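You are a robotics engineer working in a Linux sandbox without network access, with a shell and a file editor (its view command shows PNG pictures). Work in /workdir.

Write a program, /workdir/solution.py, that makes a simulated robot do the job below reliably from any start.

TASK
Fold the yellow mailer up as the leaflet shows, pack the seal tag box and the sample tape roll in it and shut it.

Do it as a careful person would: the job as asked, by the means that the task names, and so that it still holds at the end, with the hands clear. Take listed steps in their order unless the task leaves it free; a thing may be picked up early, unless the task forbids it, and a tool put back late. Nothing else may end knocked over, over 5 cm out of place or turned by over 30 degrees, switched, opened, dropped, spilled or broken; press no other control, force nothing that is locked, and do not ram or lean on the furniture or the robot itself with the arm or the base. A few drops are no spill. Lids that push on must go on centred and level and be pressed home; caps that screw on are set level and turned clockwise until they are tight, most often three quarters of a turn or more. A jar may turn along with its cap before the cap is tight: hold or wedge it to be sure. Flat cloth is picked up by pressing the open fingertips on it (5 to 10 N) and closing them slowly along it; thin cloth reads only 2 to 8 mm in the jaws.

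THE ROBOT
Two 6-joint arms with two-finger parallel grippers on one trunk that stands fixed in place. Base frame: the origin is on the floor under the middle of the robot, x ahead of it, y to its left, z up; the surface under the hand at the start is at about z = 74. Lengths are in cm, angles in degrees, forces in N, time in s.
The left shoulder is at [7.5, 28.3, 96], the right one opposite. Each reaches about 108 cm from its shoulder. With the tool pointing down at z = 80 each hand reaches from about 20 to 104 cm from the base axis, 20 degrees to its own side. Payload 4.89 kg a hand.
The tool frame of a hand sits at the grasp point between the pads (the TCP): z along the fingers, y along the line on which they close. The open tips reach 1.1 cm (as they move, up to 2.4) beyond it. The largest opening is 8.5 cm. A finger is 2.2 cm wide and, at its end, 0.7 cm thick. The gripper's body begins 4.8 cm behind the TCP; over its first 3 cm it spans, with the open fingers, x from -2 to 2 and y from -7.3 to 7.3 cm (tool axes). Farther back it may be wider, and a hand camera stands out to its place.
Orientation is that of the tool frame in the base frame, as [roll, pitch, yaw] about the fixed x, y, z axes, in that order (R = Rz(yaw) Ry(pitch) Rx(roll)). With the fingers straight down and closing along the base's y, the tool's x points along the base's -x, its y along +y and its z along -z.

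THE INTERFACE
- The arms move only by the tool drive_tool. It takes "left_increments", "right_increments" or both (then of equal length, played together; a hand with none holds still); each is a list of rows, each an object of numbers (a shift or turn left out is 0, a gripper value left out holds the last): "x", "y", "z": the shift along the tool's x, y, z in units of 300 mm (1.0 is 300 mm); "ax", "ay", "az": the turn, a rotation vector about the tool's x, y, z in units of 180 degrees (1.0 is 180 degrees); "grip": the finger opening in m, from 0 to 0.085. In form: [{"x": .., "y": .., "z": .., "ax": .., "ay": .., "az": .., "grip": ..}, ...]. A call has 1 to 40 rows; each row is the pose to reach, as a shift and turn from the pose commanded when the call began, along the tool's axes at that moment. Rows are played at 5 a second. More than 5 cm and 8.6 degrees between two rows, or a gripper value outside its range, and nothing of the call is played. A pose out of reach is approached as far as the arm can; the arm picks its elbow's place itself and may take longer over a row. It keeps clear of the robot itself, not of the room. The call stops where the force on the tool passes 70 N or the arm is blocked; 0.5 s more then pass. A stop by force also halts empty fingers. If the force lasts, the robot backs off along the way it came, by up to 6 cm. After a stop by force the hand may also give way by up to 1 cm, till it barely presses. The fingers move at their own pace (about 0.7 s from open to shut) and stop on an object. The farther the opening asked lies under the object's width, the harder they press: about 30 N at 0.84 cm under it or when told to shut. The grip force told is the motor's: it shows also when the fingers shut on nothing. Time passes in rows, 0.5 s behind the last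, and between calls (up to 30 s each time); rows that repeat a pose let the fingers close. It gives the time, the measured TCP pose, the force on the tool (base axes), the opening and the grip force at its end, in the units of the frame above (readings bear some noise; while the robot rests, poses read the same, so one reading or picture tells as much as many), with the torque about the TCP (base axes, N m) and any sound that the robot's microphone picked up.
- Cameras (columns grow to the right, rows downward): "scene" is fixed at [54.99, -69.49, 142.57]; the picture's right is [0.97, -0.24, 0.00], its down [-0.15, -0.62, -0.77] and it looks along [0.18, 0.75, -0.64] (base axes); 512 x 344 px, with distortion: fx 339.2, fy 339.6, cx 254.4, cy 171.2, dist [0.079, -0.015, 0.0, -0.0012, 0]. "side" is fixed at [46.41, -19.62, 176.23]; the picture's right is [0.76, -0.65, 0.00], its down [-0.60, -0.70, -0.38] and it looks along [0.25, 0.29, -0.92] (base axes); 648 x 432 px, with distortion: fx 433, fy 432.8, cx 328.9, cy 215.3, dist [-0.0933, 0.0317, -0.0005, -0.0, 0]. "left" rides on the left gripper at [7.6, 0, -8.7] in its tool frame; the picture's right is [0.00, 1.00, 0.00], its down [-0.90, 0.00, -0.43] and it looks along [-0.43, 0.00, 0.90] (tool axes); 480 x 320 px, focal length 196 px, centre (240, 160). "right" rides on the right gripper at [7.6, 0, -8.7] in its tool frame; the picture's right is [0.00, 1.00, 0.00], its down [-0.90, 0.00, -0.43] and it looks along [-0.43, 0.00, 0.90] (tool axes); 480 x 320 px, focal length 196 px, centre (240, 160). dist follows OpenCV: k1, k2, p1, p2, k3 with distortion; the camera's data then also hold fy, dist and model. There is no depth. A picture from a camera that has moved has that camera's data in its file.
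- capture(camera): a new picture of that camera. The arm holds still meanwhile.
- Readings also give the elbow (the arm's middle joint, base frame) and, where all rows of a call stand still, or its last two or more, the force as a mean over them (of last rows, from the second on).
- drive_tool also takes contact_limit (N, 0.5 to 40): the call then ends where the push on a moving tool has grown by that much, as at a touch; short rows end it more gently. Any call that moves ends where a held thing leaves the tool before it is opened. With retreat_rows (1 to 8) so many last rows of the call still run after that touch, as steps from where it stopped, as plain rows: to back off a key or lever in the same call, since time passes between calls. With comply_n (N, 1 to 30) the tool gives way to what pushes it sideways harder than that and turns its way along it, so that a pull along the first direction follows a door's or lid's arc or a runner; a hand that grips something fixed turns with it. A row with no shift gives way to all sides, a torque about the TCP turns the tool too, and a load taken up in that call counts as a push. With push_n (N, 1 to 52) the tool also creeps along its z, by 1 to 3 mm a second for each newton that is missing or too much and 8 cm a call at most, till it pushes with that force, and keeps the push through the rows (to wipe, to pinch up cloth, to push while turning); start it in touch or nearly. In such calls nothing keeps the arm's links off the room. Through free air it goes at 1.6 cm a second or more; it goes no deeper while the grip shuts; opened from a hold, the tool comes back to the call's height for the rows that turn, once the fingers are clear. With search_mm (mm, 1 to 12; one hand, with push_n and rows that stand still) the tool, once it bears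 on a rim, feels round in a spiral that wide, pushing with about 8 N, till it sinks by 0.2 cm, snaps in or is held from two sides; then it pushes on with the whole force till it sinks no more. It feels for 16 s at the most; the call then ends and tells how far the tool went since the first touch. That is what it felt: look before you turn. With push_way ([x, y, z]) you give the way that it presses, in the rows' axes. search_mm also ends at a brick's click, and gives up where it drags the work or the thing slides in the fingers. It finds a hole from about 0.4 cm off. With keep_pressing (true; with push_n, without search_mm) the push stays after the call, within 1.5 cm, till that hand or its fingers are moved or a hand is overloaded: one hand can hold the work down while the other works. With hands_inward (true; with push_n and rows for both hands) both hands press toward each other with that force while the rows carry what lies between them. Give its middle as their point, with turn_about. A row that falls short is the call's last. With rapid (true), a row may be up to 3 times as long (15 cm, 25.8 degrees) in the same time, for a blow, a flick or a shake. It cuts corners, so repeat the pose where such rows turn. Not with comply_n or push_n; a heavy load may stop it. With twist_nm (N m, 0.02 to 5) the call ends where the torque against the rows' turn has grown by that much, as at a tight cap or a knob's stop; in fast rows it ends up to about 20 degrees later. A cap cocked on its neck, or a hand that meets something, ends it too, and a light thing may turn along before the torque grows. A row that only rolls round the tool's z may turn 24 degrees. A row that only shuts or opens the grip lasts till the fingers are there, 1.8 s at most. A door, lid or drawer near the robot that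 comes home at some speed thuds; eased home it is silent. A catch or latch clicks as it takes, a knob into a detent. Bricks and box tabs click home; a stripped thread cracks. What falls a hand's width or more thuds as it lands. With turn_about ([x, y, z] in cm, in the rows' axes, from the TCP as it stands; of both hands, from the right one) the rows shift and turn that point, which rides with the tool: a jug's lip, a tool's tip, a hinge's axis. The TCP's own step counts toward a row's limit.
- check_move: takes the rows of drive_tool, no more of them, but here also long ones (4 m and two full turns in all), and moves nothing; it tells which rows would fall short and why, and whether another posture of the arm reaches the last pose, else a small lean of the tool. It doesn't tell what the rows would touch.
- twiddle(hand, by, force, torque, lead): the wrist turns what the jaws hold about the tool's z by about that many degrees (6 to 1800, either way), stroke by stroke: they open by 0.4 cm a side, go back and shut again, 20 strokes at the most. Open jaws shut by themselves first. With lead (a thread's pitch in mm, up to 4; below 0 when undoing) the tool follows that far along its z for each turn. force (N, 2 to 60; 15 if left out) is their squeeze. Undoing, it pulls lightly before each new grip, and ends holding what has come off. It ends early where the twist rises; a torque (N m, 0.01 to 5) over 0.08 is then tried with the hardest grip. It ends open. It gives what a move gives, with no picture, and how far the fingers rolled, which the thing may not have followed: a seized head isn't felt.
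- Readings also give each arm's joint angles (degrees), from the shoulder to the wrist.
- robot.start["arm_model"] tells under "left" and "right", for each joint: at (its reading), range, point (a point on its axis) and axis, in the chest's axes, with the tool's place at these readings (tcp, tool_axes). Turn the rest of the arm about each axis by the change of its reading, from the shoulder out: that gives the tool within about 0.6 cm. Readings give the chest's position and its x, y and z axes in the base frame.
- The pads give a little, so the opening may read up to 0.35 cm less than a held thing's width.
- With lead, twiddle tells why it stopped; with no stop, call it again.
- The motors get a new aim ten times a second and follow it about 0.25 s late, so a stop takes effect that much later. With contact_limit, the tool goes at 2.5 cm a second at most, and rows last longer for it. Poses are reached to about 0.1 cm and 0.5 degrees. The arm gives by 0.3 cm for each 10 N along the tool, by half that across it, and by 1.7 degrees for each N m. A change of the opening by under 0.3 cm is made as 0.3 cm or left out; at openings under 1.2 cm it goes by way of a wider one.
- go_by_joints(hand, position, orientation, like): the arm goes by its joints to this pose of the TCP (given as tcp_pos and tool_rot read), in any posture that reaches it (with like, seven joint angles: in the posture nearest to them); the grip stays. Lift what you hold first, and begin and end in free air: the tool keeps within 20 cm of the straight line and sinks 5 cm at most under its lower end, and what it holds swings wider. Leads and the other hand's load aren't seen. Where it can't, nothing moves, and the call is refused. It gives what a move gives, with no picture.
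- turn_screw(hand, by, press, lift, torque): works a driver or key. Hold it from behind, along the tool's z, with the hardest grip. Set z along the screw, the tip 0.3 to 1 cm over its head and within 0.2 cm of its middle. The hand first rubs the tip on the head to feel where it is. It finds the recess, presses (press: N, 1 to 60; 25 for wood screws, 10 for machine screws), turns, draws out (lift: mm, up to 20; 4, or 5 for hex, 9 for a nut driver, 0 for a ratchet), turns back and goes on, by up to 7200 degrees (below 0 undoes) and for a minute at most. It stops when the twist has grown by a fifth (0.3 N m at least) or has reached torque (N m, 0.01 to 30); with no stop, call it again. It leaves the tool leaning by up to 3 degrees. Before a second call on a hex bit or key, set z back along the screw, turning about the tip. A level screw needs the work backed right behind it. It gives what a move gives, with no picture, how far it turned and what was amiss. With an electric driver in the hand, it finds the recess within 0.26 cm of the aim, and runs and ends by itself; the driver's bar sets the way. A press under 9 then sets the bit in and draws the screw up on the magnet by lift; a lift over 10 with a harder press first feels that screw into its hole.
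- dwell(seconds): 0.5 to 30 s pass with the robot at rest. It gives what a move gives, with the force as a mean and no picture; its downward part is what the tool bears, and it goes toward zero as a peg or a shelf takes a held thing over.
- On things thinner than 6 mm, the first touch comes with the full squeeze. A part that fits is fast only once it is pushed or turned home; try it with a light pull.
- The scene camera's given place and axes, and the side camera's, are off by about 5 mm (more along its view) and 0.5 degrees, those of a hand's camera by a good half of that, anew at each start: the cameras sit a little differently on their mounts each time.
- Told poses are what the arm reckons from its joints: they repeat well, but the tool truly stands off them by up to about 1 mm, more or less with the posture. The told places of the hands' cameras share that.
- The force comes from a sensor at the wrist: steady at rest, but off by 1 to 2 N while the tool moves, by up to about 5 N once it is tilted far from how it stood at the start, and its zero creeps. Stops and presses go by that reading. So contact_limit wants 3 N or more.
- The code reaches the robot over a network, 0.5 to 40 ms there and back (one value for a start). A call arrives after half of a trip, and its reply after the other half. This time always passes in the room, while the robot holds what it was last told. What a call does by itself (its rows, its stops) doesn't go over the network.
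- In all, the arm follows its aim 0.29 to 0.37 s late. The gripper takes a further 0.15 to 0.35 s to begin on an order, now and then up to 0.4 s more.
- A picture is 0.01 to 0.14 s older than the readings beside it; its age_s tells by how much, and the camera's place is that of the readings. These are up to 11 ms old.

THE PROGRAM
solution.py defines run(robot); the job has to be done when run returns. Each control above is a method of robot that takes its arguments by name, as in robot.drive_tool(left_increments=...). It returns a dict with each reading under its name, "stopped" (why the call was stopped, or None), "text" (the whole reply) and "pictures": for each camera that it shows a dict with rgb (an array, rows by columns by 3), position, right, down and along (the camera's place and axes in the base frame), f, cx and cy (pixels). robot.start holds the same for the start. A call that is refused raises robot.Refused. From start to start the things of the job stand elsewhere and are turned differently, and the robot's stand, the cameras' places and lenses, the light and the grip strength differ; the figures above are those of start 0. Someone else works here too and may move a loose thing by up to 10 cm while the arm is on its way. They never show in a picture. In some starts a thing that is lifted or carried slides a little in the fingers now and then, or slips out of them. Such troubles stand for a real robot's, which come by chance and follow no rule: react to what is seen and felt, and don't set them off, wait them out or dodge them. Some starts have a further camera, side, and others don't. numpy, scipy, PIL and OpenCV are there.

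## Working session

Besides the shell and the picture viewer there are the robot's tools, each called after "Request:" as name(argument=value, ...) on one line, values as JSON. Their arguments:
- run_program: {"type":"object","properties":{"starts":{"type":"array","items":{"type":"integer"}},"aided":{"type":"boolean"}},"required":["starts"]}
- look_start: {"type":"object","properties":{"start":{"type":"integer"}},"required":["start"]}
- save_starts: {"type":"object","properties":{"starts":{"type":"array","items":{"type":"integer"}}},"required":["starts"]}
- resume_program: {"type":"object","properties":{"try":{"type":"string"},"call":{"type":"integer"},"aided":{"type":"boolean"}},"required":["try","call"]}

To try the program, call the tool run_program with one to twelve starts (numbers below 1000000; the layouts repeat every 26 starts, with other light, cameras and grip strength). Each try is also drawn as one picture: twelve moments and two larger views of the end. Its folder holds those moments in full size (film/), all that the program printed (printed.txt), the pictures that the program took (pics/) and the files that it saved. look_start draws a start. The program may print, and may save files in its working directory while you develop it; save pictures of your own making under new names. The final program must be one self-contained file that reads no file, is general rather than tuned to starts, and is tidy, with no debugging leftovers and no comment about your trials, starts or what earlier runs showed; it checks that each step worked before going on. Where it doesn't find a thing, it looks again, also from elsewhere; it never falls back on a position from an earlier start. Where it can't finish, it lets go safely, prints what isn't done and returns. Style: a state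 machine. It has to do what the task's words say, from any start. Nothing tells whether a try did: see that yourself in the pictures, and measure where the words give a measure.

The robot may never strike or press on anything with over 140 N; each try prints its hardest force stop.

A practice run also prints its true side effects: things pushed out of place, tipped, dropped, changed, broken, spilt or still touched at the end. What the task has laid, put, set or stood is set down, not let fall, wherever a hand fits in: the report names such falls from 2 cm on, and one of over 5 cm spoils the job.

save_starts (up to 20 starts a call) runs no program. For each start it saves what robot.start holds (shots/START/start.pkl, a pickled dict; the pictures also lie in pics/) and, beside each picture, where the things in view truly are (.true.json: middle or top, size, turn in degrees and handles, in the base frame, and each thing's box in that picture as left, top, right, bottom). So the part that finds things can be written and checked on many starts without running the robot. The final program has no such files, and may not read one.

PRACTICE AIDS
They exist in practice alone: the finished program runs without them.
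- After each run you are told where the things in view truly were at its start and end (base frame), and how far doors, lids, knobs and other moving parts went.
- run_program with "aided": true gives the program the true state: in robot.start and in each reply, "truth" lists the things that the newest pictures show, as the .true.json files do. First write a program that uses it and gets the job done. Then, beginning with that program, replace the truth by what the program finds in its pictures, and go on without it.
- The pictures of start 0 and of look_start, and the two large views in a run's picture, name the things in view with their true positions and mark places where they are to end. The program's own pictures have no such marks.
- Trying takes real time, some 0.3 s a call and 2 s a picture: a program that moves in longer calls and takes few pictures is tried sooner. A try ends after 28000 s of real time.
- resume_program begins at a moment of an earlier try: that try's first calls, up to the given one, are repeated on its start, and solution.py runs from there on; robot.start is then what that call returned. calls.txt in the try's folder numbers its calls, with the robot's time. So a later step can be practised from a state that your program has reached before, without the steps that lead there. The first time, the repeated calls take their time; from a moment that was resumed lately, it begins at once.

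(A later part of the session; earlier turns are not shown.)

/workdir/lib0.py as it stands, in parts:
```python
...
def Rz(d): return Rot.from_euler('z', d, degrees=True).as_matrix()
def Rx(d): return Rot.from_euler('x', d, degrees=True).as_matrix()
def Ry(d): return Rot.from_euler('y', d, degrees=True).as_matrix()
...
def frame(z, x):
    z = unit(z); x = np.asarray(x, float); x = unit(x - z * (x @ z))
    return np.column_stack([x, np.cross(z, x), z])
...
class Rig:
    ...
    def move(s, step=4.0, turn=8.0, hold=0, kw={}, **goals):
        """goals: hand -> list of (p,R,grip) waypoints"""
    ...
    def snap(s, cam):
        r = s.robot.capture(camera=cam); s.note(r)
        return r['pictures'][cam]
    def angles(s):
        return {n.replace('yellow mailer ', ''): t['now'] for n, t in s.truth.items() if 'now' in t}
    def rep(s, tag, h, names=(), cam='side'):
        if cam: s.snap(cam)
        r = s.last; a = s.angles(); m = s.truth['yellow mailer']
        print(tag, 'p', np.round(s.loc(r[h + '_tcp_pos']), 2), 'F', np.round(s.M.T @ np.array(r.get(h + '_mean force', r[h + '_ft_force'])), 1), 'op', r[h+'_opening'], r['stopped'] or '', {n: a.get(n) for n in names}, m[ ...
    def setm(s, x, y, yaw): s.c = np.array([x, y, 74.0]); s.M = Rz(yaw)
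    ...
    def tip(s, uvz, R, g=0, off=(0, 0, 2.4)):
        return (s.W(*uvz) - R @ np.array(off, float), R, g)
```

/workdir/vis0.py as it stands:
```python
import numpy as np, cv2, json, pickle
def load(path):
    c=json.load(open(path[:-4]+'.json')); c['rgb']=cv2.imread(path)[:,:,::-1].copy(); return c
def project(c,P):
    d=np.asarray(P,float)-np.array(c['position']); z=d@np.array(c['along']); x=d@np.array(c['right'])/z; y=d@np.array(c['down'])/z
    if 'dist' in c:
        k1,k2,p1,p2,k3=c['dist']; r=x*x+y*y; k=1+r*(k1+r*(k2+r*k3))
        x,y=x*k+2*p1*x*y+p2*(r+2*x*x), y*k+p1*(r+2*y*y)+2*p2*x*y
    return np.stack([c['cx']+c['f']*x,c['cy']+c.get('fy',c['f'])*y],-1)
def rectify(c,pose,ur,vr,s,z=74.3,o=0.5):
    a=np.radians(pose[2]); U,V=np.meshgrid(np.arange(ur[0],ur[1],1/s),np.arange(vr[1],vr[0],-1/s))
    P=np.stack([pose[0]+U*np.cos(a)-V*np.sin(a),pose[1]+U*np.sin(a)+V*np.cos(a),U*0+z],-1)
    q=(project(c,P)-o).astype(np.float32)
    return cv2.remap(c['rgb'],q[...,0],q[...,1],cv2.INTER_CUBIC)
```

```bash
cd /workdir; python3 - <<'E'
s=open('lib0.py').read()
s=s.replace("""{n: a.get(n) for n in names}, m['centre'], m['yaw'], m['tilt'])""","""[a.get(n) for n in names], m['centre'][:2], m['yaw'], m['tilt'] or '')""").replace(", 'op', r[h+'_opening'],",",").replace("r['stopped'] or ''","(r['stopped'] or '')[:60]")
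open('lib0.py','w').write(s)
E
cat > exp.py <<'E'
def run(robot):
    g = Rig(robot); g.setm(73.28,2.68,-92.71); M = g.M
    Dl = M @ frame([0,0,-1],[0,-1,0])
    Ll = M @ frame([np.sin(.6),0,-np.cos(.6)],[-1,0,0])
    g.move(left=[g.tip((-5,0,20),Ll,6,(0,0,1.8)), g.tip((-5,3,1.2),Ll,6,(0,0,1.8))], right=[g.tip((3,-14,20),Dl), g.tip((3,-14,1),Dl)])
    r = g.move(left=(None,None,None), hold=6, kw=dict(push_n=40, push_way=list(Ll.T@[0,0,-1]), keep_pressing=True)); g.rep('hold','left')
    N=['front wall','right front ear','back wall']
    g.move(right=g.tip((3,-12.6,0),Dl),step=.5)
    v=-11.9
    L=6.17; e=-v-5.16-L
    def at(th):
        t=np.radians(th)
        return g.tip((3,-5.16-L*np.cos(t)-.15*np.sin(t)-e,L*np.sin(t)),Dl)
    for th in (0,2,4,7,10,15,20,30,45,60):
        g.move(right=at(th),hold=4,step=.2); g.rep('th%d'%th,'right',N)
    def push(th,r=4.5):
        t=np.radians(th)
        return g.tip((3,-5.16-r*np.cos(t)-.15*np.sin(t)-1.0,.15+r*np.sin(t)-.15*np.cos(t)),Dl)
    if g.angles()['front wall']<20: return
    g.move(right=g.tip((3,-13,5),Dl),hold=2,step=.5); g.rep('free','right',N)
    g.move(right=g.tip((3,-13,2),Dl),hold=2,step=1)
    for th in (90,105,120,135,150):
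        g.move(right=[push(a) for a in range(90,th+1,5)],hold=4,step=.5); g.rep('push%d'%th,'right',N)
        g.move(right=[push(a) for a in range(th,89,-5)]+[g.tip((3,-13,3.5),Dl)],hold=2,step=1); g.rep('free','right',N)
        if th in (90,135):
            for k in range(2): robot.dwell(seconds=15); g.rep('later','right',N)
E
cat lib0.py exp.py > solution.py
```

```text
(no output)
```

Request:
run_program(starts=[17], aided=true)

```text
start 17: the program ran to its end; ended at 31 s after 24 calls; force stops 0; side effects: sample mailer is still touched; sample mailer back is still touched; picture: runs/008_start17/film.png
truly, at the start (base frame, cm): yellow mailer middle [73.3, 2.7, 74.1], turned -93.0 degrees; seal tag box middle [83.5, 32.9, 74.8], turned -37.0 degrees; yellow mailer inside top [73.7, 2.7, 74.3], turned -93.0 degrees; sample tape roll middle [74.7, -29.5, 74.9], turned -14.0 degrees; yellow mailer right front ear middle [64.7, -8.2, 74.1], turned to -0.0 degrees (shut 90.0, open 0.0); yellow mailer right inner wall middle [72.4, -16.4, 74.1], turned to -0.0 degrees (shut 90.0, open 0.0); yellow mailer right wall top middle [72.6, -13.1, 74.1], turned to -0.0 degrees (shut 90.0, open 0.0); yellow mailer right outer wall middle [72.7, -9.7, 74.1], turned to -0.0 degrees (shut 90.0, open 0.0); yellow mailer left inner wall middle [74.2, 21.7, 74.1], turned to -0.0 degrees (shut 90.0, open 0.0); yellow mailer front wall middle [65.1, 3.1, 74.1], turned to 0.0 degrees (shut 90.0, open 0.0); yellow mailer left front ear middle [65.8, 14.3, 74.1], turned to -0.0 degrees (shut 90.0, open 0.0); yellow mailer left wall top middle [74.0, 18.4, 74.1], turned to -0.0 degrees (shut 90.0, open 0.0); yellow mailer left outer wall middle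 [73.9, 15.1, 74.1], turned to -0.0 degrees (shut 90.0, open 0.0); yellow mailer right back ear middle [80.8, -8.9, 74.1], turned to 0.0 degrees (shut 90.0, open 0.0); yellow mailer left back ear middle [81.9, 13.5, 74.1], turned to 0.0 degrees (shut 90.0, open 0.0); yellow mailer back wall middle [81.5, 2.3, 74.1], turned to -0.0 degrees (shut 90.0, open 0.0)
truly, at the end (base frame, cm): yellow mailer middle [73.4, 2.7, 74.1], turned -92.0 degrees; seal tag box middle [83.5, 32.9, 74.8], turned -37.0 degrees; yellow mailer inside top [73.8, 2.7, 74.3], turned -92.0 degrees; sample tape roll middle [74.7, -29.5, 74.9], turned -14.0 degrees; yellow mailer left outer wall middle [73.9, 15.1, 74.2], turned to 0.0 degrees (shut 90.0, open 0.0); yellow mailer left back ear middle [81.9, 13.6, 74.2], turned to 0.0 degrees (shut 90.0, open 0.0); yellow mailer back wall middle [81.6, 2.4, 74.1], turned to -0.0 degrees (shut 90.0, open 0.0); yellow mailer front wall middle [65.3, 3.0, 74.2], turned to 0.0 degrees (shut 90.0, open 0.0); yellow mailer left wall top middle [74.0, 18.5, 74.2], turned to -0.0 degrees (shut 90.0, open 0.0); yellow mailer right front ear middle [65.0, -8.2, 74.2], turned to 0.0 degrees (shut 90.0, open 0.0); yellow mailer left front ear middle [65.8, 14.3, 74.2], turned to 0.0 degrees (shut 90.0, open 0.0); yellow mailer left inner wall middle [74.2, 21.8, 74.2], turned to -0.0 degrees (shut 90.0, open 0.0); yellow mailer left lid wing middle [90.1, 12.5, 74.2], turned to 0.0 degrees (shut 90.0, open 0.0); yellow mailer lid middle [89.7, 2.1, 74.1], turned to 0.0 degrees (shut 90.0, open 0.0); yellow mailer right outer wall middle [73.0, -9.7, 74.2], turned to 0.0 degrees (shut 90.0, open 0.0); yellow mailer right wall top middle [72.8, -13.1, 74.2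], turned to -0.0 degrees (shut 90.0, open 0.0)
truly, parts that move: yellow mailer right front ear turns from 90 (shut) to 0 (open) degrees: -0 at the start, -0 to -0 on the way, 0 at the end; yellow mailer right inner wall turns from 90 (shut) to 0 (open) degrees: -0 at the start, -0 to -0 on the way, -0 at the end; yellow mailer right wall top turns from 90 (shut) to 0 (open) degrees: -0 at the start, -0 to -0 on the way, -0 at the end; yellow mailer right outer wall turns from 90 (shut) to 0 (open) degrees: -0 at the start, -0 to -0 on the way, 0 at the end; yellow mailer left inner wall turns from 90 (shut) to 0 (open) degrees: -0 at the start, -0 to -0 on the way, -0 at the end; yellow mailer front wall turns from 90 (shut) to 0 (open) degrees: 0 at the start, 0 to 8.7 on the way, 0 at the end; yellow mailer left front ear turns from 90 (shut) to 0 (open) degrees: -0 at the start, -0 to -0 on the way, 0 at the end; yellow mailer left wall top turns from 90 (shut) to 0 (open) degrees: -0 at the start, -0 to -0 on the way, -0 at the end
hold p [-5.98  3.12  2.26] F [ 1.6 -4.6 28.7]  [] [73.3, 2.7] -93.0 
th0 p [  3.   -12.27   2.43] F [  2.6 -10.3   2.9]  [-0.0, 0.0, -0.0] [73.3, 2.7] -92.0 
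th2 p [  3.01 -12.2    2.5 ] F [ 2.3 -8.1 -0.8]  [0.8, 0.0, -0.0] [73.4, 2.7] -92.0 
th4 p [  3.03 -12.15   2.73] F [ 2.3 -7.8 -1. ]  [3.1, 0.0, -0.0] [73.4, 2.7] -92.0 
th7 p [  3.01 -12.14   3.  ] F [ 2.2 -7.7 -1.5]  [5.5, 0.0, -0.0] [73.4, 2.7] -92.0 
th10 p [  3.02 -12.07   3.34] F [ 1.8 -6.9 -2.2]  [8.7, 0.0, -0.0] [73.4, 2.7] -92.0 
th15 p [  2.95 -11.81   4.01] F [ 0.1 -0.3  0.2]  [0.0, 0.0, -0.0] [73.4, 2.7] -92.0 
th20 p [  2.99 -11.6    4.56] F [ 0.3 -0.5  0.3]  [0.0, 0.0, -0.0] [73.4, 2.7] -92.0 
th30 p [  2.97 -11.17   5.48] F [ 0.1 -0.3  0.2]  [0.0, 0.0, -0.0] [73.4, 2.7] -92.0 
th45 p [  2.98 -10.22   6.78] F [ 0.4 -0.3  0.2]  [0.0, 0.0, -0.0] [73.4, 2.7] -92.0 
th60 p [ 2.98 -8.97  7.77] F [-0.1 -0.5  0.3]  [0.0, 0.0, -0.0] [73.4, 2.7] -92.0
```

```bash
cd /workdir; cat > exp.py <<'E'
def run(robot):
    g = Rig(robot); g.setm(73.28,2.68,-92.71); M = g.M
    Dl = M @ frame([0,0,-1],[1,0,0])
    Dx = M @ frame([0,0,-1],[0,-1,0])
    Ll = M @ frame([0,-np.sin(.6),-np.cos(.6)],[0,-1,0])
    Ll = M @ frame([np.sin(.7),0,-np.cos(.7)],[-1,0,0])
    g.move(left=[g.tip((-2,0,20),Ll,6,(0,0,1.8)), g.tip((-2,3,1.2),Ll,6,(0,0,1.8))], right=[g.tip((3,-14,20),Dl), g.tip((3,-14,1),Dl)])
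    r = g.move(left=(None,None,None), hold=6, kw=dict(push_n=45, push_way=list(Ll.T@[0,0,-1]), keep_pressing=True)); g.rep('hold','left')
    N=['front wall','right front ear','back wall']
    g.move(right=g.tip((3,-12.3,0),Dl),step=.5)
    v=-11.35
    L=6.17; e=-v-5.16-L
    def at(th):
        t=np.radians(th)
        return g.tip((3,-5.16-L*np.cos(t)-.15*np.sin(t)-e,L*np.sin(t)),Dl)
    for th in (0,4,7,10,13,16,20,25,30,40):
        g.move(right=at(th),hold=4,step=.2); g.rep('th%d'%th,'right',N)
    def push(th,r=4.5):
        t=np.radians(th)
        return g.tip((3,-5.16-r*np.cos(t)-.15*np.sin(t)-1.0,.15+r*np.sin(t)-.15*np.cos(t)),Dx)
    if g.angles()['front wall']<20: return
    g.move(right=g.tip((3,-14,4),Dl),hold=2,step=.5); g.rep('free','right',N)
    g.move(right=g.tip((3,-14,.5),Dx),hold=2,step=1)
    g.move(right=g.tip((3,-10,1.5),Dx),hold=4,step=.5); g.rep('p','right',N)
    g.move(right=g.tip((3,-8,3),Dx),hold=4,step=.5); g.rep('p','right',N)
    for th in (90,105,120,135):
        g.move(right=[push(a) for a in range(90,th+1,5)],hold=4,step=.5); g.rep('push%d'%th,'right',N)
        g.move(right=[push(a) for a in range(th,89,-5)]+[g.tip((3,-13,3.5),Dx)],hold=2,step=1); g.rep('free','right',N)
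        if th in (90,135):
            for k in range(2): robot.dwell(seconds=15); g.rep('later','right',N)
E
cat lib0.py exp.py > solution.py
```

```text
(no output)
```

Request:
run_program(starts=[17], aided=true)

```text
start 17: the program ran to its end; ended at 30 s after 24 calls; force stops 0; side effects: sample mailer is still touched; sample mailer back is still touched; picture: runs/009_start17/film.png
truly, at the start (base frame, cm): yellow mailer middle [73.3, 2.7, 74.1], turned -93.0 degrees; seal tag box middle [83.5, 32.9, 74.8], turned -37.0 degrees; yellow mailer inside top [73.7, 2.7, 74.3], turned -93.0 degrees; sample tape roll middle [74.7, -29.5, 74.9], turned -14.0 degrees; yellow mailer right front ear middle [64.7, -8.2, 74.1], turned to -0.0 degrees (shut 90.0, open 0.0); yellow mailer right inner wall middle [72.4, -16.4, 74.1], turned to -0.0 degrees (shut 90.0, open 0.0); yellow mailer right wall top middle [72.6, -13.1, 74.1], turned to -0.0 degrees (shut 90.0, open 0.0); yellow mailer right outer wall middle [72.7, -9.7, 74.1], turned to -0.0 degrees (shut 90.0, open 0.0); yellow mailer left inner wall middle [74.2, 21.7, 74.1], turned to -0.0 degrees (shut 90.0, open 0.0); yellow mailer front wall middle [65.1, 3.1, 74.1], turned to 0.0 degrees (shut 90.0, open 0.0); yellow mailer left front ear middle [65.8, 14.3, 74.1], turned to -0.0 degrees (shut 90.0, open 0.0); yellow mailer left wall top middle [74.0, 18.4, 74.1], turned to -0.0 degrees (shut 90.0, open 0.0); yellow mailer left outer wall middle [73.9, 15.1, 74.1], turned to -0.0 degrees (shut 90.0, open 0.0); yellow mailer right back ear middle [80.8, -8.9, 74.1], turned to 0.0 degrees (shut 90.0, open 0.0); yellow mailer left back ear middle [81.9, 13.5, 74.1], turned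 to 0.0 degrees (shut 90.0, open 0.0); yellow mailer back wall middle [81.5, 2.3, 74.1], turned to -0.0 degrees (shut 90.0, open 0.0)
truly, at the end (base frame, cm): yellow mailer middle [73.3, 2.7, 74.1], turned -93.0 degrees; seal tag box middle [83.5, 32.9, 74.8], turned -37.0 degrees; yellow mailer inside top [73.7, 2.7, 74.3], turned -93.0 degrees; sample tape roll middle [74.7, -29.5, 74.9], turned -14.0 degrees; yellow mailer back wall middle [81.5, 2.3, 74.1], turned to -0.0 degrees (shut 90.0, open 0.0); yellow mailer front wall middle [65.2, 3.1, 74.2], turned to 0.1 degrees (shut 90.0, open 0.0); yellow mailer left back ear middle [81.9, 13.6, 74.2], turned to 0.0 degrees (shut 90.0, open 0.0); yellow mailer left outer wall middle [73.9, 15.1, 74.1], turned to 0.0 degrees (shut 90.0, open 0.0); yellow mailer right front ear middle [64.8, -8.2, 74.2], turned to 0.0 degrees (shut 90.0, open 0.0); yellow mailer left wall top middle [74.0, 18.5, 74.2], turned to -0.0 degrees (shut 90.0, open 0.0); yellow mailer lid middle [89.6, 2.0, 74.1], turned to 0.0 degrees (shut 90.0, open 0.0); yellow mailer left front ear middle [65.8, 14.3, 74.2], turned to 0.0 degrees (shut 90.0, open 0.0); yellow mailer right outer wall middle [72.8, -9.7, 74.1], turned to 0.0 degrees (shut 90.0, open 0.0); yellow mailer left lid wing middle [90.0, 12.4, 74.2], turned to 0.0 degrees (shut 90.0, open 0.0); yellow mailer right back ear middle [80.9, -8.9, 74.2], turned to 0.0 degrees (shut 90.0, open 0.0); yellow mailer left inner wall middle [74.2, 21.8, 74.2], turned to -0.0 degrees (shut 90.0, open 0.0)
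truly, parts that move: yellow mailer right front ear turns from 90 (shut) to 0 (open) degrees: -0 at the start, -0 to -0 on the way, 0 at the end; yellow mailer right inner wall turns from 90 (shut) to 0 (open) degrees: -0 at the start, -0 to -0 on the way, -0 at the end; yellow mailer right wall top turns from 90 (shut) to 0 (open) degrees: -0 at the start, -0 to -0 on the way, -0 at the end; yellow mailer right outer wall turns from 90 (shut) to 0 (open) degrees: -0 at the start, -0 to -0 on the way, 0 at the end; yellow mailer left inner wall turns from 90 (shut) to 0 (open) degrees: -0 at the start, -0 to -0 on the way, -0 at the end; yellow mailer front wall turns from 90 (shut) to 0 (open) degrees: 0 at the start, 0 to 14.2 on the way, 0.1 at the end; yellow mailer left front ear turns from 90 (shut) to 0 (open) degrees: -0 at the start, -0 to -0 on the way, 0 at the end; yellow mailer left wall top turns from 90 (shut) to 0 (open) degrees: -0 at the start, -0 to -0 on the way, -0 at the end
hold p [-3.15  3.16  2.21] F [ 1.7 -3.8 31.4]  [] [73.3, 2.7] -93.0 
th0 p [  3.02 -11.72   2.41] F [ 1.8 -9.4  2.6]  [-0.0, 0.0, -0.0] [73.3, 2.7] -93.0 
th4 p [  3.   -11.7    2.71] F [ 1.3 -9.1 -0.5]  [2.6, 0.0, -0.0] [73.3, 2.7] -93.0 
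th7 p [  3.   -11.69   2.98] F [ 1.2 -8.7 -0.7]  [5.4, 0.0, -0.0] [73.3, 2.7] -93.0 
th10 p [  3.01 -11.66   3.27] F [ 1.  -8.  -1.1]  [8.0, 0.0, -0.0] [73.3, 2.7] -93.0 
th13 p [  2.99 -11.58   3.62] F [ 1.  -7.2 -2. ]  [11.3, 0.0, -0.0] [73.3, 2.7] -93.0 
th16 p [  2.99 -11.49   3.94] F [ 0.9 -7.8 -2.3]  [14.2, -0.0, -0.0] [73.3, 2.7] -93.0 
th20 p [  3.   -11.07   4.54] F [ 0.  -0.5  0.2]  [0.0, 0.0, -0.0] [73.3, 2.7] -93.0 
th25 p [  2.99 -10.9    5.06] F [ 0.2 -0.6  0.1]  [0.0, 0.0, -0.0] [73.3, 2.7] -93.0 
th30 p [  2.96 -10.67   5.5 ] F [ 0.1 -0.5 -0.1]  [0.0, 0.0, -0.0] [73.3, 2.7] -93.0 
th40 p [  3.   -10.01   6.42] F [ 0.  -0.6  0. ]  [0.1, 0.0, -0.0] [73.3, 2.7] -93.0
```

```bash
cd /workdir; cat > exp.py <<'E'
def run(robot):
    g = Rig(robot); g.setm(73.28,2.68,-92.71); M = g.M
    D0 = frame([0,0,-1],[1,0,0])      # tool y = -v ... x = +u
    Ll = M @ frame([np.sin(.7),0,-np.cos(.7)],[-1,0,0])
    def O(roll,yaw,lean): return M @ Rx(lean) @ Rz(yaw) @ Ry(roll) @ D0
    A=(-1.0,-.6,2.4)   # corner on the -u side, facing +v
    print(D0@np.array(A), O(-10,-10,0)@np.array([0,0,1.]))
    R0=O(-10,-10,0)
    g.move(left=[g.tip((-2,0,20),Ll,6,(0,0,1.8)), g.tip((-2,3,1.2),Ll,6,(0,0,1.8))], right=[g.tip((3,-14,20),R0,0,A), g.tip((3,-13,1),R0,0,A)])
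    r = g.move(left=(None,None,None), hold=6, kw=dict(push_n=45, push_way=list(Ll.T@[0,0,-1]), keep_pressing=True)); g.rep('hold','left')
    N=['front wall','right front ear','back wall']
    g.move(right=g.tip((3,-11.8,0),R0,0,A),step=.5)
    v=-10.85
    g.move(right=g.tip((3,v,0),R0,0,A),step=.2,hold=3); g.rep('push','right',N)
    g.move(right=g.tip((3,v+.1,1.1),R0,0,A),step=.2,hold=3); g.rep('lift','right',N)
    g.move(right=g.tip((3,v+.1,1.1),O(22,-10,0),0,A),turn=4,hold=3); g.rep('roll','right',N)
    g.move(right=g.tip((3,v+.1,1.1),O(22,5,0),0,A),turn=4,hold=3); g.rep('yaw','right',N)
    g.move(right=g.tip((3,v+.3,1.8),O(22,5,20),0,A),turn=4,hold=3); g.rep('lean','right',N)
    g.move(right=g.tip((3,v+1,2.2),O(0,0,45),0,A),turn=4,hold=3); g.rep('lean','right',N)
    if g.angles()['front wall']<8: return
    R1=O(0,0,45)
    def push(th,r=4.5):
        t=np.radians(th)
        return g.tip((3,-5.16-r*np.cos(t)-.15*np.sin(t),.15+r*np.sin(t)-.15*np.cos(t)),R1,0,A)
    for th in (30,45,60,90,105,120,135):
        g.move(right=[push(a) for a in range(30,th+1,15)],hold=4,step=.7); g.rep('push%d'%th,'right',N)
        if th>30:
            g.move(right=[push(a) for a in range(th,max(29,th-46),-15)],hold=2,step=1); g.rep('  free','right',N)
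        if th in (90,135):
            for k in range(2): robot.dwell(seconds=15); g.rep('later','right',N)
E
cat lib0.py exp.py > solution.py
```

```text
(no output)
```

Request:
run_program(starts=[17], aided=true)

```text
start 17: the program ran to its end; ended at 24 s after 16 calls; force stops 0; side effects: sample mailer is still touched; sample mailer back is still touched; picture: runs/010_start17/film.png
truly, at the start (base frame, cm): yellow mailer middle [73.3, 2.7, 74.1], turned -93.0 degrees; seal tag box middle [83.5, 32.9, 74.8], turned -37.0 degrees; yellow mailer inside top [73.7, 2.7, 74.3], turned -93.0 degrees; sample tape roll middle [74.7, -29.5, 74.9], turned -14.0 degrees; yellow mailer right front ear middle [64.7, -8.2, 74.1], turned to -0.0 degrees (shut 90.0, open 0.0); yellow mailer right inner wall middle [72.4, -16.4, 74.1], turned to -0.0 degrees (shut 90.0, open 0.0); yellow mailer right wall top middle [72.6, -13.1, 74.1], turned to -0.0 degrees (shut 90.0, open 0.0); yellow mailer right outer wall middle [72.7, -9.7, 74.1], turned to -0.0 degrees (shut 90.0, open 0.0); yellow mailer left inner wall middle [74.2, 21.7, 74.1], turned to -0.0 degrees (shut 90.0, open 0.0); yellow mailer front wall middle [65.1, 3.1, 74.1], turned to 0.0 degrees (shut 90.0, open 0.0); yellow mailer left front ear middle [65.8, 14.3, 74.1], turned to -0.0 degrees (shut 90.0, open 0.0); yellow mailer left wall top middle [74.0, 18.4, 74.1], turned to -0.0 degrees (shut 90.0, open 0.0); yellow mailer left outer wall middle [73.9, 15.1, 74.1], turned to -0.0 degrees (shut 90.0, open 0.0); yellow mailer right back ear middle [80.8, -8.9, 74.1], turned to 0.0 degrees (shut 90.0, open 0.0); yellow mailer left back ear middle [81.9, 13.5, 74.1], turned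 to 0.0 degrees (shut 90.0, open 0.0); yellow mailer back wall middle [81.5, 2.3, 74.1], turned to -0.0 degrees (shut 90.0, open 0.0)
truly, at the end (base frame, cm): yellow mailer middle [73.3, 2.7, 74.1], turned -93.0 degrees; seal tag box middle [83.5, 32.9, 74.8], turned -37.0 degrees; yellow mailer inside top [73.7, 2.7, 74.3], turned -93.0 degrees; sample tape roll middle [74.7, -29.5, 74.9], turned -14.0 degrees; yellow mailer back wall middle [81.5, 2.3, 74.1], turned to -0.0 degrees (shut 90.0, open 0.0); yellow mailer front wall middle [65.2, 3.1, 74.1], turned to 0.0 degrees (shut 90.0, open 0.0); yellow mailer right front ear middle [64.8, -8.2, 74.2], turned to 0.0 degrees (shut 90.0, open 0.0); yellow mailer left back ear middle [81.9, 13.6, 74.2], turned to 0.0 degrees (shut 90.0, open 0.0); yellow mailer left outer wall middle [73.9, 15.1, 74.1], turned to 0.0 degrees (shut 90.0, open 0.0); yellow mailer left wall top middle [74.0, 18.5, 74.2], turned to -0.0 degrees (shut 90.0, open 0.0); yellow mailer lid middle [89.5, 2.0, 74.1], turned to 0.0 degrees (shut 90.0, open 0.0); yellow mailer left front ear middle [65.8, 14.3, 74.1], turned to 0.0 degrees (shut 90.0, open 0.0); yellow mailer right outer wall middle [72.8, -9.7, 74.1], turned to 0.0 degrees (shut 90.0, open 0.0); yellow mailer left lid wing middle [90.0, 12.4, 74.1], turned to 0.0 degrees (shut 90.0, open 0.0); yellow mailer right back ear middle [80.9, -8.9, 74.2], turned to 0.0 degrees (shut 90.0, open 0.0); yellow mailer left inner wall middle [74.2, 21.8, 74.2], turned to -0.0 degrees (shut 90.0, open 0.0)
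truly, parts that move: yellow mailer right front ear turns from 90 (shut) to 0 (open) degrees: -0 at the start, -0 to -0 on the way, 0 at the end; yellow mailer right inner wall turns from 90 (shut) to 0 (open) degrees: -0 at the start, -0 to -0 on the way, -0 at the end; yellow mailer right wall top turns from 90 (shut) to 0 (open) degrees: -0 at the start, -0 to -0 on the way, -0 at the end; yellow mailer right outer wall turns from 90 (shut) to 0 (open) degrees: -0 at the start, -0 to -0 on the way, 0 at the end; yellow mailer left inner wall turns from 90 (shut) to 0 (open) degrees: -0 at the start, -0 to -0 on the way, -0 at the end; yellow mailer front wall turns from 90 (shut) to 0 (open) degrees: 0 at the start, 0 to 8.8 on the way, 0 at the end; yellow mailer left front ear turns from 90 (shut) to 0 (open) degrees: -0 at the start, -0 to -0 on the way, 0 at the end; yellow mailer left wall top turns from 90 (shut) to 0 (open) degrees: -0 at the start, -0 to -0 on the way, -0 at the end
[-1.   0.6 -2.4] [-0.04 -0.17 -0.98]
hold p [-3.12  3.13  2.22] F [ 2.6 -3.8 31.3]  [] [73.3, 2.7] -93.0 
push p [  3.45 -11.8    2.54] F [ 0.  -6.1  1.6]  [-0.0, 0.0, -0.0] [73.3, 2.7] -93.0 
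lift p [  3.46 -11.72   3.47] F [-0.4 -5.7 -2.1]  [8.8, 0.0, -0.0] [73.3, 2.7] -93.0 
roll p [  4.71 -11.71   2.95] F [-2.2 -1.1  0.9]  [0.1, 0.0, -0.0] [73.3, 2.7] -93.0 
yaw p [  4.86 -11.26   2.97] F [-2.2 -0.7  0.4]  [0.0, 0.0, -0.0] [73.3, 2.7] -93.0 
lean p [  4.8  -11.61   3.36] F [-2.6 -2.4  1.3]  [0.0, 0.0, -0.0] [73.3, 2.7] -93.0 
lean p [  3.95 -12.03   3.53] F [-1.5 -3.9  1.3]  [0.0, 0.0, -0.0] [73.3, 2.7] -93.0
```

```bash
cd /workdir; python3 - <<'E'
from vis0 import *
import pickle
ims=[]
for i in range(26):
    s=pickle.load(open(f'shots/{i}/start.pkl','rb'))
    im=rectify(s['pictures']['side'],[0,0,-90],(-80,80),(40,135),2.4,z=74)[:,:,::-1].copy()
    for x in (50,60,70,100,110): 
        y=int((135-x)*2.4); cv2.line(im,(0,y),(30,y),(0,255,0),1); cv2.putText(im,str(x),(32,y+4),0,.35,(0,255,0),1)
    cv2.putText(im,str(i),(180,14),0,.5,(0,255,255),1)
    ims.append(im)
ims=ims[:25]
cv2.imwrite('tmp/a.png',np.vstack([np.hstack(ims[j*5:j*5+5]) for j in range(5)]))
E
```

```text
(no output)
```

View /workdir/tmp/a.png

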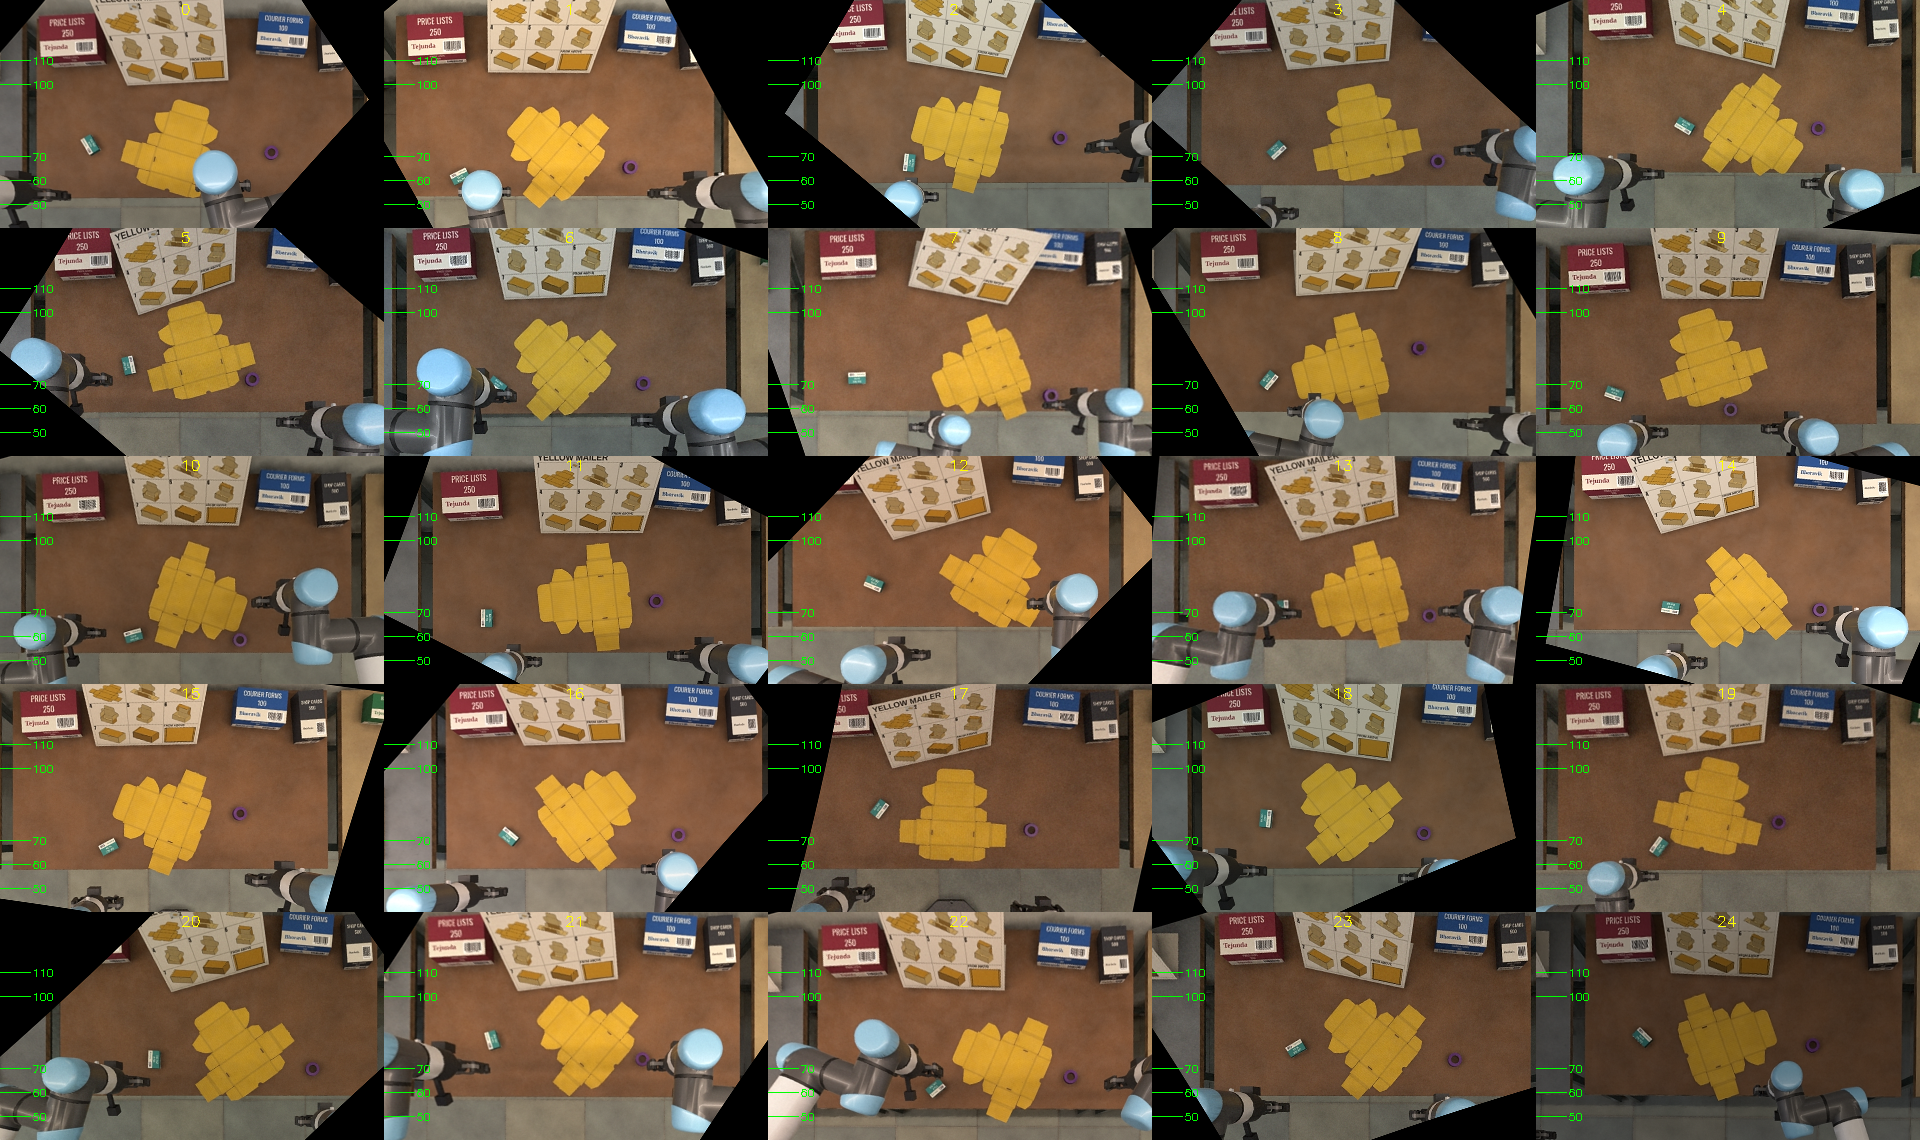

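```bash
cd /workdir; cat >> lib0.py <<'E'
    def sync(s):
        s.truth={}
        for c in ('side','scene'): s.snap(c)
        m=s.truth['yellow mailer']; c=np.array(m['centre'][:2]); A=[];B=[]
        for n,uv in PIV.items():
            t=s.truth.get('yellow mailer '+n)
            if t: A.append(uv);B.append(t['pivot'][:2])
        yaw=m['yaw']
        if len(A)>=2:
            A=np.array(A+[(0,0)]);B=np.array(B+[list(c)]);A0=A-A.mean(0);B0=B-B.mean(0)
            yaw=np.degrees(np.arctan2((A0[:,0]*B0[:,1]-A0[:,1]*B0[:,0]).sum(),(A0*B0).sum()))
            c=B.mean(0)-Rz(yaw)[:2,:2]@A.mean(0)
        s.setm(c[0],c[1],yaw); print('pose',c,round(yaw,1),m['centre'][2],m['tilt'],{SH(k):round(v) for k,v in s.angles().items() if abs(v)>1})
        return s.M
PIV={'front wall':(0,-5.16),'back wall':(0,5.16),'left outer wall':(-9.32,0),'right outer wall':(9.32,0)}
def SH(n): return ''.join(w[0] for w in n.split()) if ' ' in n else n
E
cat > exp.py <<'E'
def run(robot):
    g = Rig(robot); g.setm(73.28,2.68,-92.71); M = g.M
    D0 = frame([0,0,-1],[1,0,0])
    Dl = M @ frame([0,0,-1],[0,-1,0]); T=(0,0,1.1)
    g.move(left=[g.tip((0,0,20),Dl,8.5,T), g.tip((0,0,1),Dl,8.5,T)], right=([55,-25,100],None,0))
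    g.move(left=g.tip((0,0,-.2),Dl,8.5,T),step=.3,hold=3); g.rep('press','left')
    g.move(left=g.tip((0,-4,-.2),Dl,8.5,T),step=.5); g.rep('drag','left')
    g.setm(66,2.68,-90); M=g.M; Dl = M @ frame([0,0,-1],[0,-1,0])
    g.move(left=g.tip((0,0,-.2),Dl,8.5,T),step=.5,hold=3); g.rep('drag','left')
    g.move(left=g.tip((0,0,5),Dl,8.5,T))
    M=g.sync()
    Ll = M @ frame([np.sin(.7),0,-np.cos(.7)],[-1,0,0])
    R1=M@Rx(45)@D0; A=(0,-.6,2.4)
    g.move(left=[g.tip((-2,3,1.2),Ll,0)], right=[g.tip((3,-14,10),R1,0,A), g.tip((3,-13,-1),R1,0,A), g.tip((3,-9.8,-1),R1,0,A)])
    r = g.move(left=(None,None,None), hold=6, kw=dict(push_n=30, push_way=list(Ll.T@[0,0,-1]), keep_pressing=True)); g.rep('hold','left')
    N=['front wall','right front ear','back wall']
    def push(th,r=4.7):
        t=np.radians(th)
        return g.tip((3,-5.16-r*np.cos(t)-.15*np.sin(t),.15+r*np.sin(t)-.15*np.cos(t)),R1,0,A)
    for th in (0,15,30,45,60,90,105,120,135):
        g.move(right=[push(a) for a in range(max(0,th-45),th+1,15)],hold=4,step=.7); g.rep('push%d'%th,'right',N)
        if th>15:
            g.move(right=[push(a) for a in range(th,max(-16,th-61),-15)],hold=2,step=1); g.rep('  free','right',N)
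        if th in (90,135):
            for k in range(2): robot.dwell(seconds=15); g.rep('later','right',N)
E
cat lib0.py exp.py > solution.py
```

```text
(no output)
```

Request:
run_program(starts=[17], aided=true)

```text
start 17: the program ran to its end; ended at 127 s after 53 calls; force stops 0; side effects: sample mailer is still touched; picture: runs/011_start17/film.png
truly, at the start (base frame, cm): yellow mailer middle [73.3, 2.7, 74.1], turned -93.0 degrees; seal tag box middle [83.5, 32.9, 74.8], turned -37.0 degrees; yellow mailer inside top [73.7, 2.7, 74.3], turned -93.0 degrees; sample tape roll middle [74.7, -29.5, 74.9], turned -14.0 degrees; yellow mailer right front ear middle [64.7, -8.2, 74.1], turned to -0.0 degrees (shut 90.0, open 0.0); yellow mailer right inner wall middle [72.4, -16.4, 74.1], turned to -0.0 degrees (shut 90.0, open 0.0); yellow mailer right wall top middle [72.6, -13.1, 74.1], turned to -0.0 degrees (shut 90.0, open 0.0); yellow mailer right outer wall middle [72.7, -9.7, 74.1], turned to -0.0 degrees (shut 90.0, open 0.0); yellow mailer left inner wall middle [74.2, 21.7, 74.1], turned to -0.0 degrees (shut 90.0, open 0.0); yellow mailer front wall middle [65.1, 3.1, 74.1], turned to 0.0 degrees (shut 90.0, open 0.0); yellow mailer left front ear middle [65.8, 14.3, 74.1], turned to -0.0 degrees (shut 90.0, open 0.0); yellow mailer left wall top middle [74.0, 18.4, 74.1], turned to -0.0 degrees (shut 90.0, open 0.0); yellow mailer left outer wall middle [73.9, 15.1, 74.1], turned to -0.0 degrees (shut 90.0, open 0.0); yellow mailer right back ear middle [80.8, -8.9, 74.1], turned to 0.0 degrees (shut 90.0, open 0.0); yellow mailer left back ear middle [81.9, 13.5, 74.1], turned to 0.0 degrees (shut 90.0, open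 0.0); yellow mailer back wall middle [81.5, 2.3, 74.1], turned to -0.0 degrees (shut 90.0, open 0.0)
truly, at the end (base frame, cm): yellow mailer middle [67.7, 2.8, 74.1], turned -90.0 degrees; seal tag box middle [83.5, 32.9, 74.8], turned -37.0 degrees; yellow mailer inside top [68.1, 2.8, 74.3], turned -90.0 degrees; sample tape roll middle [74.7, -29.5, 74.9], turned -14.0 degrees; yellow mailer front wall middle [59.6, 2.8, 74.2], turned to 0.7 degrees (shut 90.0, open 0.0); yellow mailer back wall middle [76.0, 2.8, 74.1], turned to 0.0 degrees (shut 90.0, open 0.0); yellow mailer left outer wall middle [67.7, 15.2, 74.1], turned to 0.0 degrees (shut 90.0, open 0.0); yellow mailer right front ear middle [59.7, -8.5, 74.2], turned to 0.0 degrees (shut 90.0, open 0.0); yellow mailer left back ear middle [75.8, 14.0, 74.2], turned to 0.0 degrees (shut 90.0, open 0.0); yellow mailer left wall top middle [67.7, 18.6, 74.2], turned to -0.0 degrees (shut 90.0, open 0.0); yellow mailer left front ear middle [59.7, 14.0, 74.2], turned to 0.0 degrees (shut 90.0, open 0.0); yellow mailer right outer wall middle [67.7, -9.6, 74.1], turned to 0.0 degrees (shut 90.0, open 0.0); yellow mailer lid middle [84.0, 2.8, 74.1], turned to -0.0 degrees (shut 90.0, open 0.0); yellow mailer left inner wall middle [67.7, 21.9, 74.2], turned to -0.0 degrees (shut 90.0, open 0.0); yellow mailer left lid wing middle [84.0, 13.2, 74.2], turned to 0.0 degrees (shut 90.0, open 0.0); yellow mailer right back ear middle [75.8, -8.4, 74.2], turned to 0.0 degrees (shut 90.0, open 0.0)
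truly, parts that move: yellow mailer right front ear turns from 90 (shut) to 0 (open) degrees: -0 at the start, -0 to -0 on the way, 0 at the end; yellow mailer right inner wall turns from 90 (shut) to 0 (open) degrees: -0 at the start, -0 to -0 on the way, 0 at the end; yellow mailer right wall top turns from 90 (shut) to 0 (open) degrees: -0 at the start, -0 to -0 on the way, 0 at the end; yellow mailer right outer wall turns from 90 (shut) to 0 (open) degrees: -0 at the start, -0 to -0 on the way, 0 at the end; yellow mailer left inner wall turns from 90 (shut) to 0 (open) degrees: -0 at the start, -0 to -0 on the way, -0 at the end; yellow mailer front wall turns from 90 (shut) to 0 (open) degrees: 0 at the start, 0 to 1.3 on the way, 0.7 at the end; yellow mailer left front ear turns from 90 (shut) to 0 (open) degrees: -0 at the start, -0 to -0 on the way, 0 at the end; yellow mailer left wall top turns from 90 (shut) to 0 (open) degrees: -0 at the start, -0 to -0 on the way, -0 at the end
press p [-0.01  0.03  1.34] F [-0.7 -3.9  9.7]  [] [73.3, 2.7] -93.0 
drag p [-0.08 -3.83  1.33] F [0.5 2.9 9.3]  [] [69.5, 2.9] -93.0 
drag p [-0.01  0.15  1.3 ] F [-0.2  2.6  8.3]  [] [66.3, 2.7] -90.0 
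pose [66.34  2.74] -90.4 74.2 0 {}
hold p [-3.6   2.99  2.74] F [-1.  -6.8 23.4]  [] [67.6, 2.8] -90.0 
push0 p [  2.99 -12.04   1.28] F [-1.9 -3.8  0.9]  [0.0, 0.0, 0.0] [67.6, 2.8] -90.0 
push15 p [  2.95 -11.93   2.58] F [-2.  -3.7  0.9]  [0.0, 0.0, 0.0] [67.6, 2.8] -90.0 
push30 p [  2.98 -11.48   3.68] F [-2.  -3.7  1.2]  [0.0, 0.0, 0.0] [67.6, 2.8] -90.0 
  free p [  3.03 -11.88   0.1 ] F [-2.  -4.   1.7]  [0.0, 0.0, 0.0] [67.6, 2.8] -90.0 
push45 p [  2.98 -10.82   4.73] F [-2.2 -4.   1.2]  [1.3, 0.0, 0.0] [67.6, 2.8] -90.0 
  free p [  3.01 -11.9    0.1 ] F [-2.  -3.9  1.7]  [1.3, 0.0, 0.0] [67.6, 2.8] -90.0 
push60 p [ 2.99 -9.84  5.49] F [-2.1 -3.7  1.2]  [0.7, 0.0, 0.0] [67.6, 2.8] -90.0 
  free p [  3.   -12.04   1.33] F [-2.  -3.8  1.7]  [0.7, 0.0, 0.0] [67.6, 2.8] -90.0 
push90 p [ 2.97 -7.56  6.19] F [-2.2 -4.   1.3]  [0.7, 0.0, 0.0] [67.7, 2.8] -90.0 
  free p [  3.01 -11.55   3.73] F [-2.  -3.8  1.3]  [0.7, 0.0, 0.0] [67.7, 2.8] -90.0 
later p [  3.01 -11.55   3.73] F [-2.  -3.8  1.3]  [0.7, 0.0, 0.0] [67.7, 2.8] -90.0 
later p [  3.01 -11.55   3.73] F [-2.  -3.8  1.3]  [0.7, 0.0, 0.0] [67.7, 2.8] -90.0 
push105 p [ 2.96 -6.24  6.07] F [-1.9 -4.1  1.4]  [0.7, 0.0, 0.0] [67.7, 2.8] -90.0 
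  free p [  3.   -10.77   4.73] F [-2.1 -3.7  1.5]  [0.7, 0.0, 0.0] [67.7, 2.8] -90.0 
push120 p [ 2.95 -5.09  5.6 ] F [-1.7 -4.   1.4]  [0.7, 0.0, 0.0] [67.7, 2.8] -90.0 
  free p [ 3.04 -9.83  5.51] F [-1.8 -3.8  1.4]  [0.7, 0.0, 0.0] [67.7, 2.8] -90.0 
push135 p [ 2.94 -4.15  4.92] F [-1.9 -4.   1.2]  [0.7, 0.0, 0.0] [67.7, 2.8] -90.0 
  free p [ 3.01 -8.72  5.95] F [-2.  -3.8  1.4]  [0.7, 0.0, 0.0] [67.7, 2.8] -90.0 
later p [ 3.01 -8.72  5.95] F [-2.  -3.8  1.4]  [0.7, 0.0, 0.0] [67.7, 2.8] -90.0 
later p [ 3.01 -8.72  5.95] F [-2.  -3.8  1.4]  [0.7, 0.0, 0.0] [67.7, 2.8] -90.0
```

```bash
cd /workdir; cat > exp.py <<'E'
def run(robot):
    g = Rig(robot); M=g.sync()
    D0 = frame([0,0,-1],[1,0,0])
    Ll = M @ frame([np.sin(.7),0,-np.cos(.7)],[-1,0,0])
    R1=M@Rx(50)@D0; A=(0,-.6,2.4)
    g.move(left=[g.tip((-2,3,1.0),Ll,0)])
    r = g.move(left=(None,None,None), hold=6, kw=dict(push_n=30, push_way=list(Ll.T@[0,0,-1]), keep_pressing=True)); g.rep('hold','left')
    M=g.sync()
    g.move(right=[g.tip((3,-14,10),R1,0,A), g.tip((3,-13,-1.8),R1,0,A), g.tip((3,-9.8,-1.8),R1,0,A)])
    N=['front wall','right front ear','back wall']
    g.rep('under','right',N)
    def push(th,r=4.7):
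        t=np.radians(th)
        return g.tip((3,-5.16-r*np.cos(t)-.15*np.sin(t),.15+r*np.sin(t)-.15*np.cos(t)),R1,0,A)
    for th in (0,15,30,45,60,90,105,120,135):
        g.move(right=[push(a) for a in range(max(-15,th-45),th+1,15)],hold=4,step=.7); g.rep('push%d'%th,'right',N)
        if th>=15:
            g.move(right=[push(a) for a in range(th,max(-16,th-61),-15)],hold=2,step=1); g.rep('  free','right',N)
        if th in (90,135):
            for k in range(2): robot.dwell(seconds=15); g.rep('later','right',N)
E
cat lib0.py exp.py > solution.py; head -12 runs/011_start17/calls.txt
```

```text
1 3.5 s drive_tool
2 5.6 s drive_tool
3 5.6 s capture
4 7.8 s drive_tool
5 7.8 s capture
6 10.5 s drive_tool
7 10.5 s capture
8 11.6 s drive_tool
9 11.6 s capture
10 11.6 s capture
11 15.6 s drive_tool
12 17.7 s drive_tool
```

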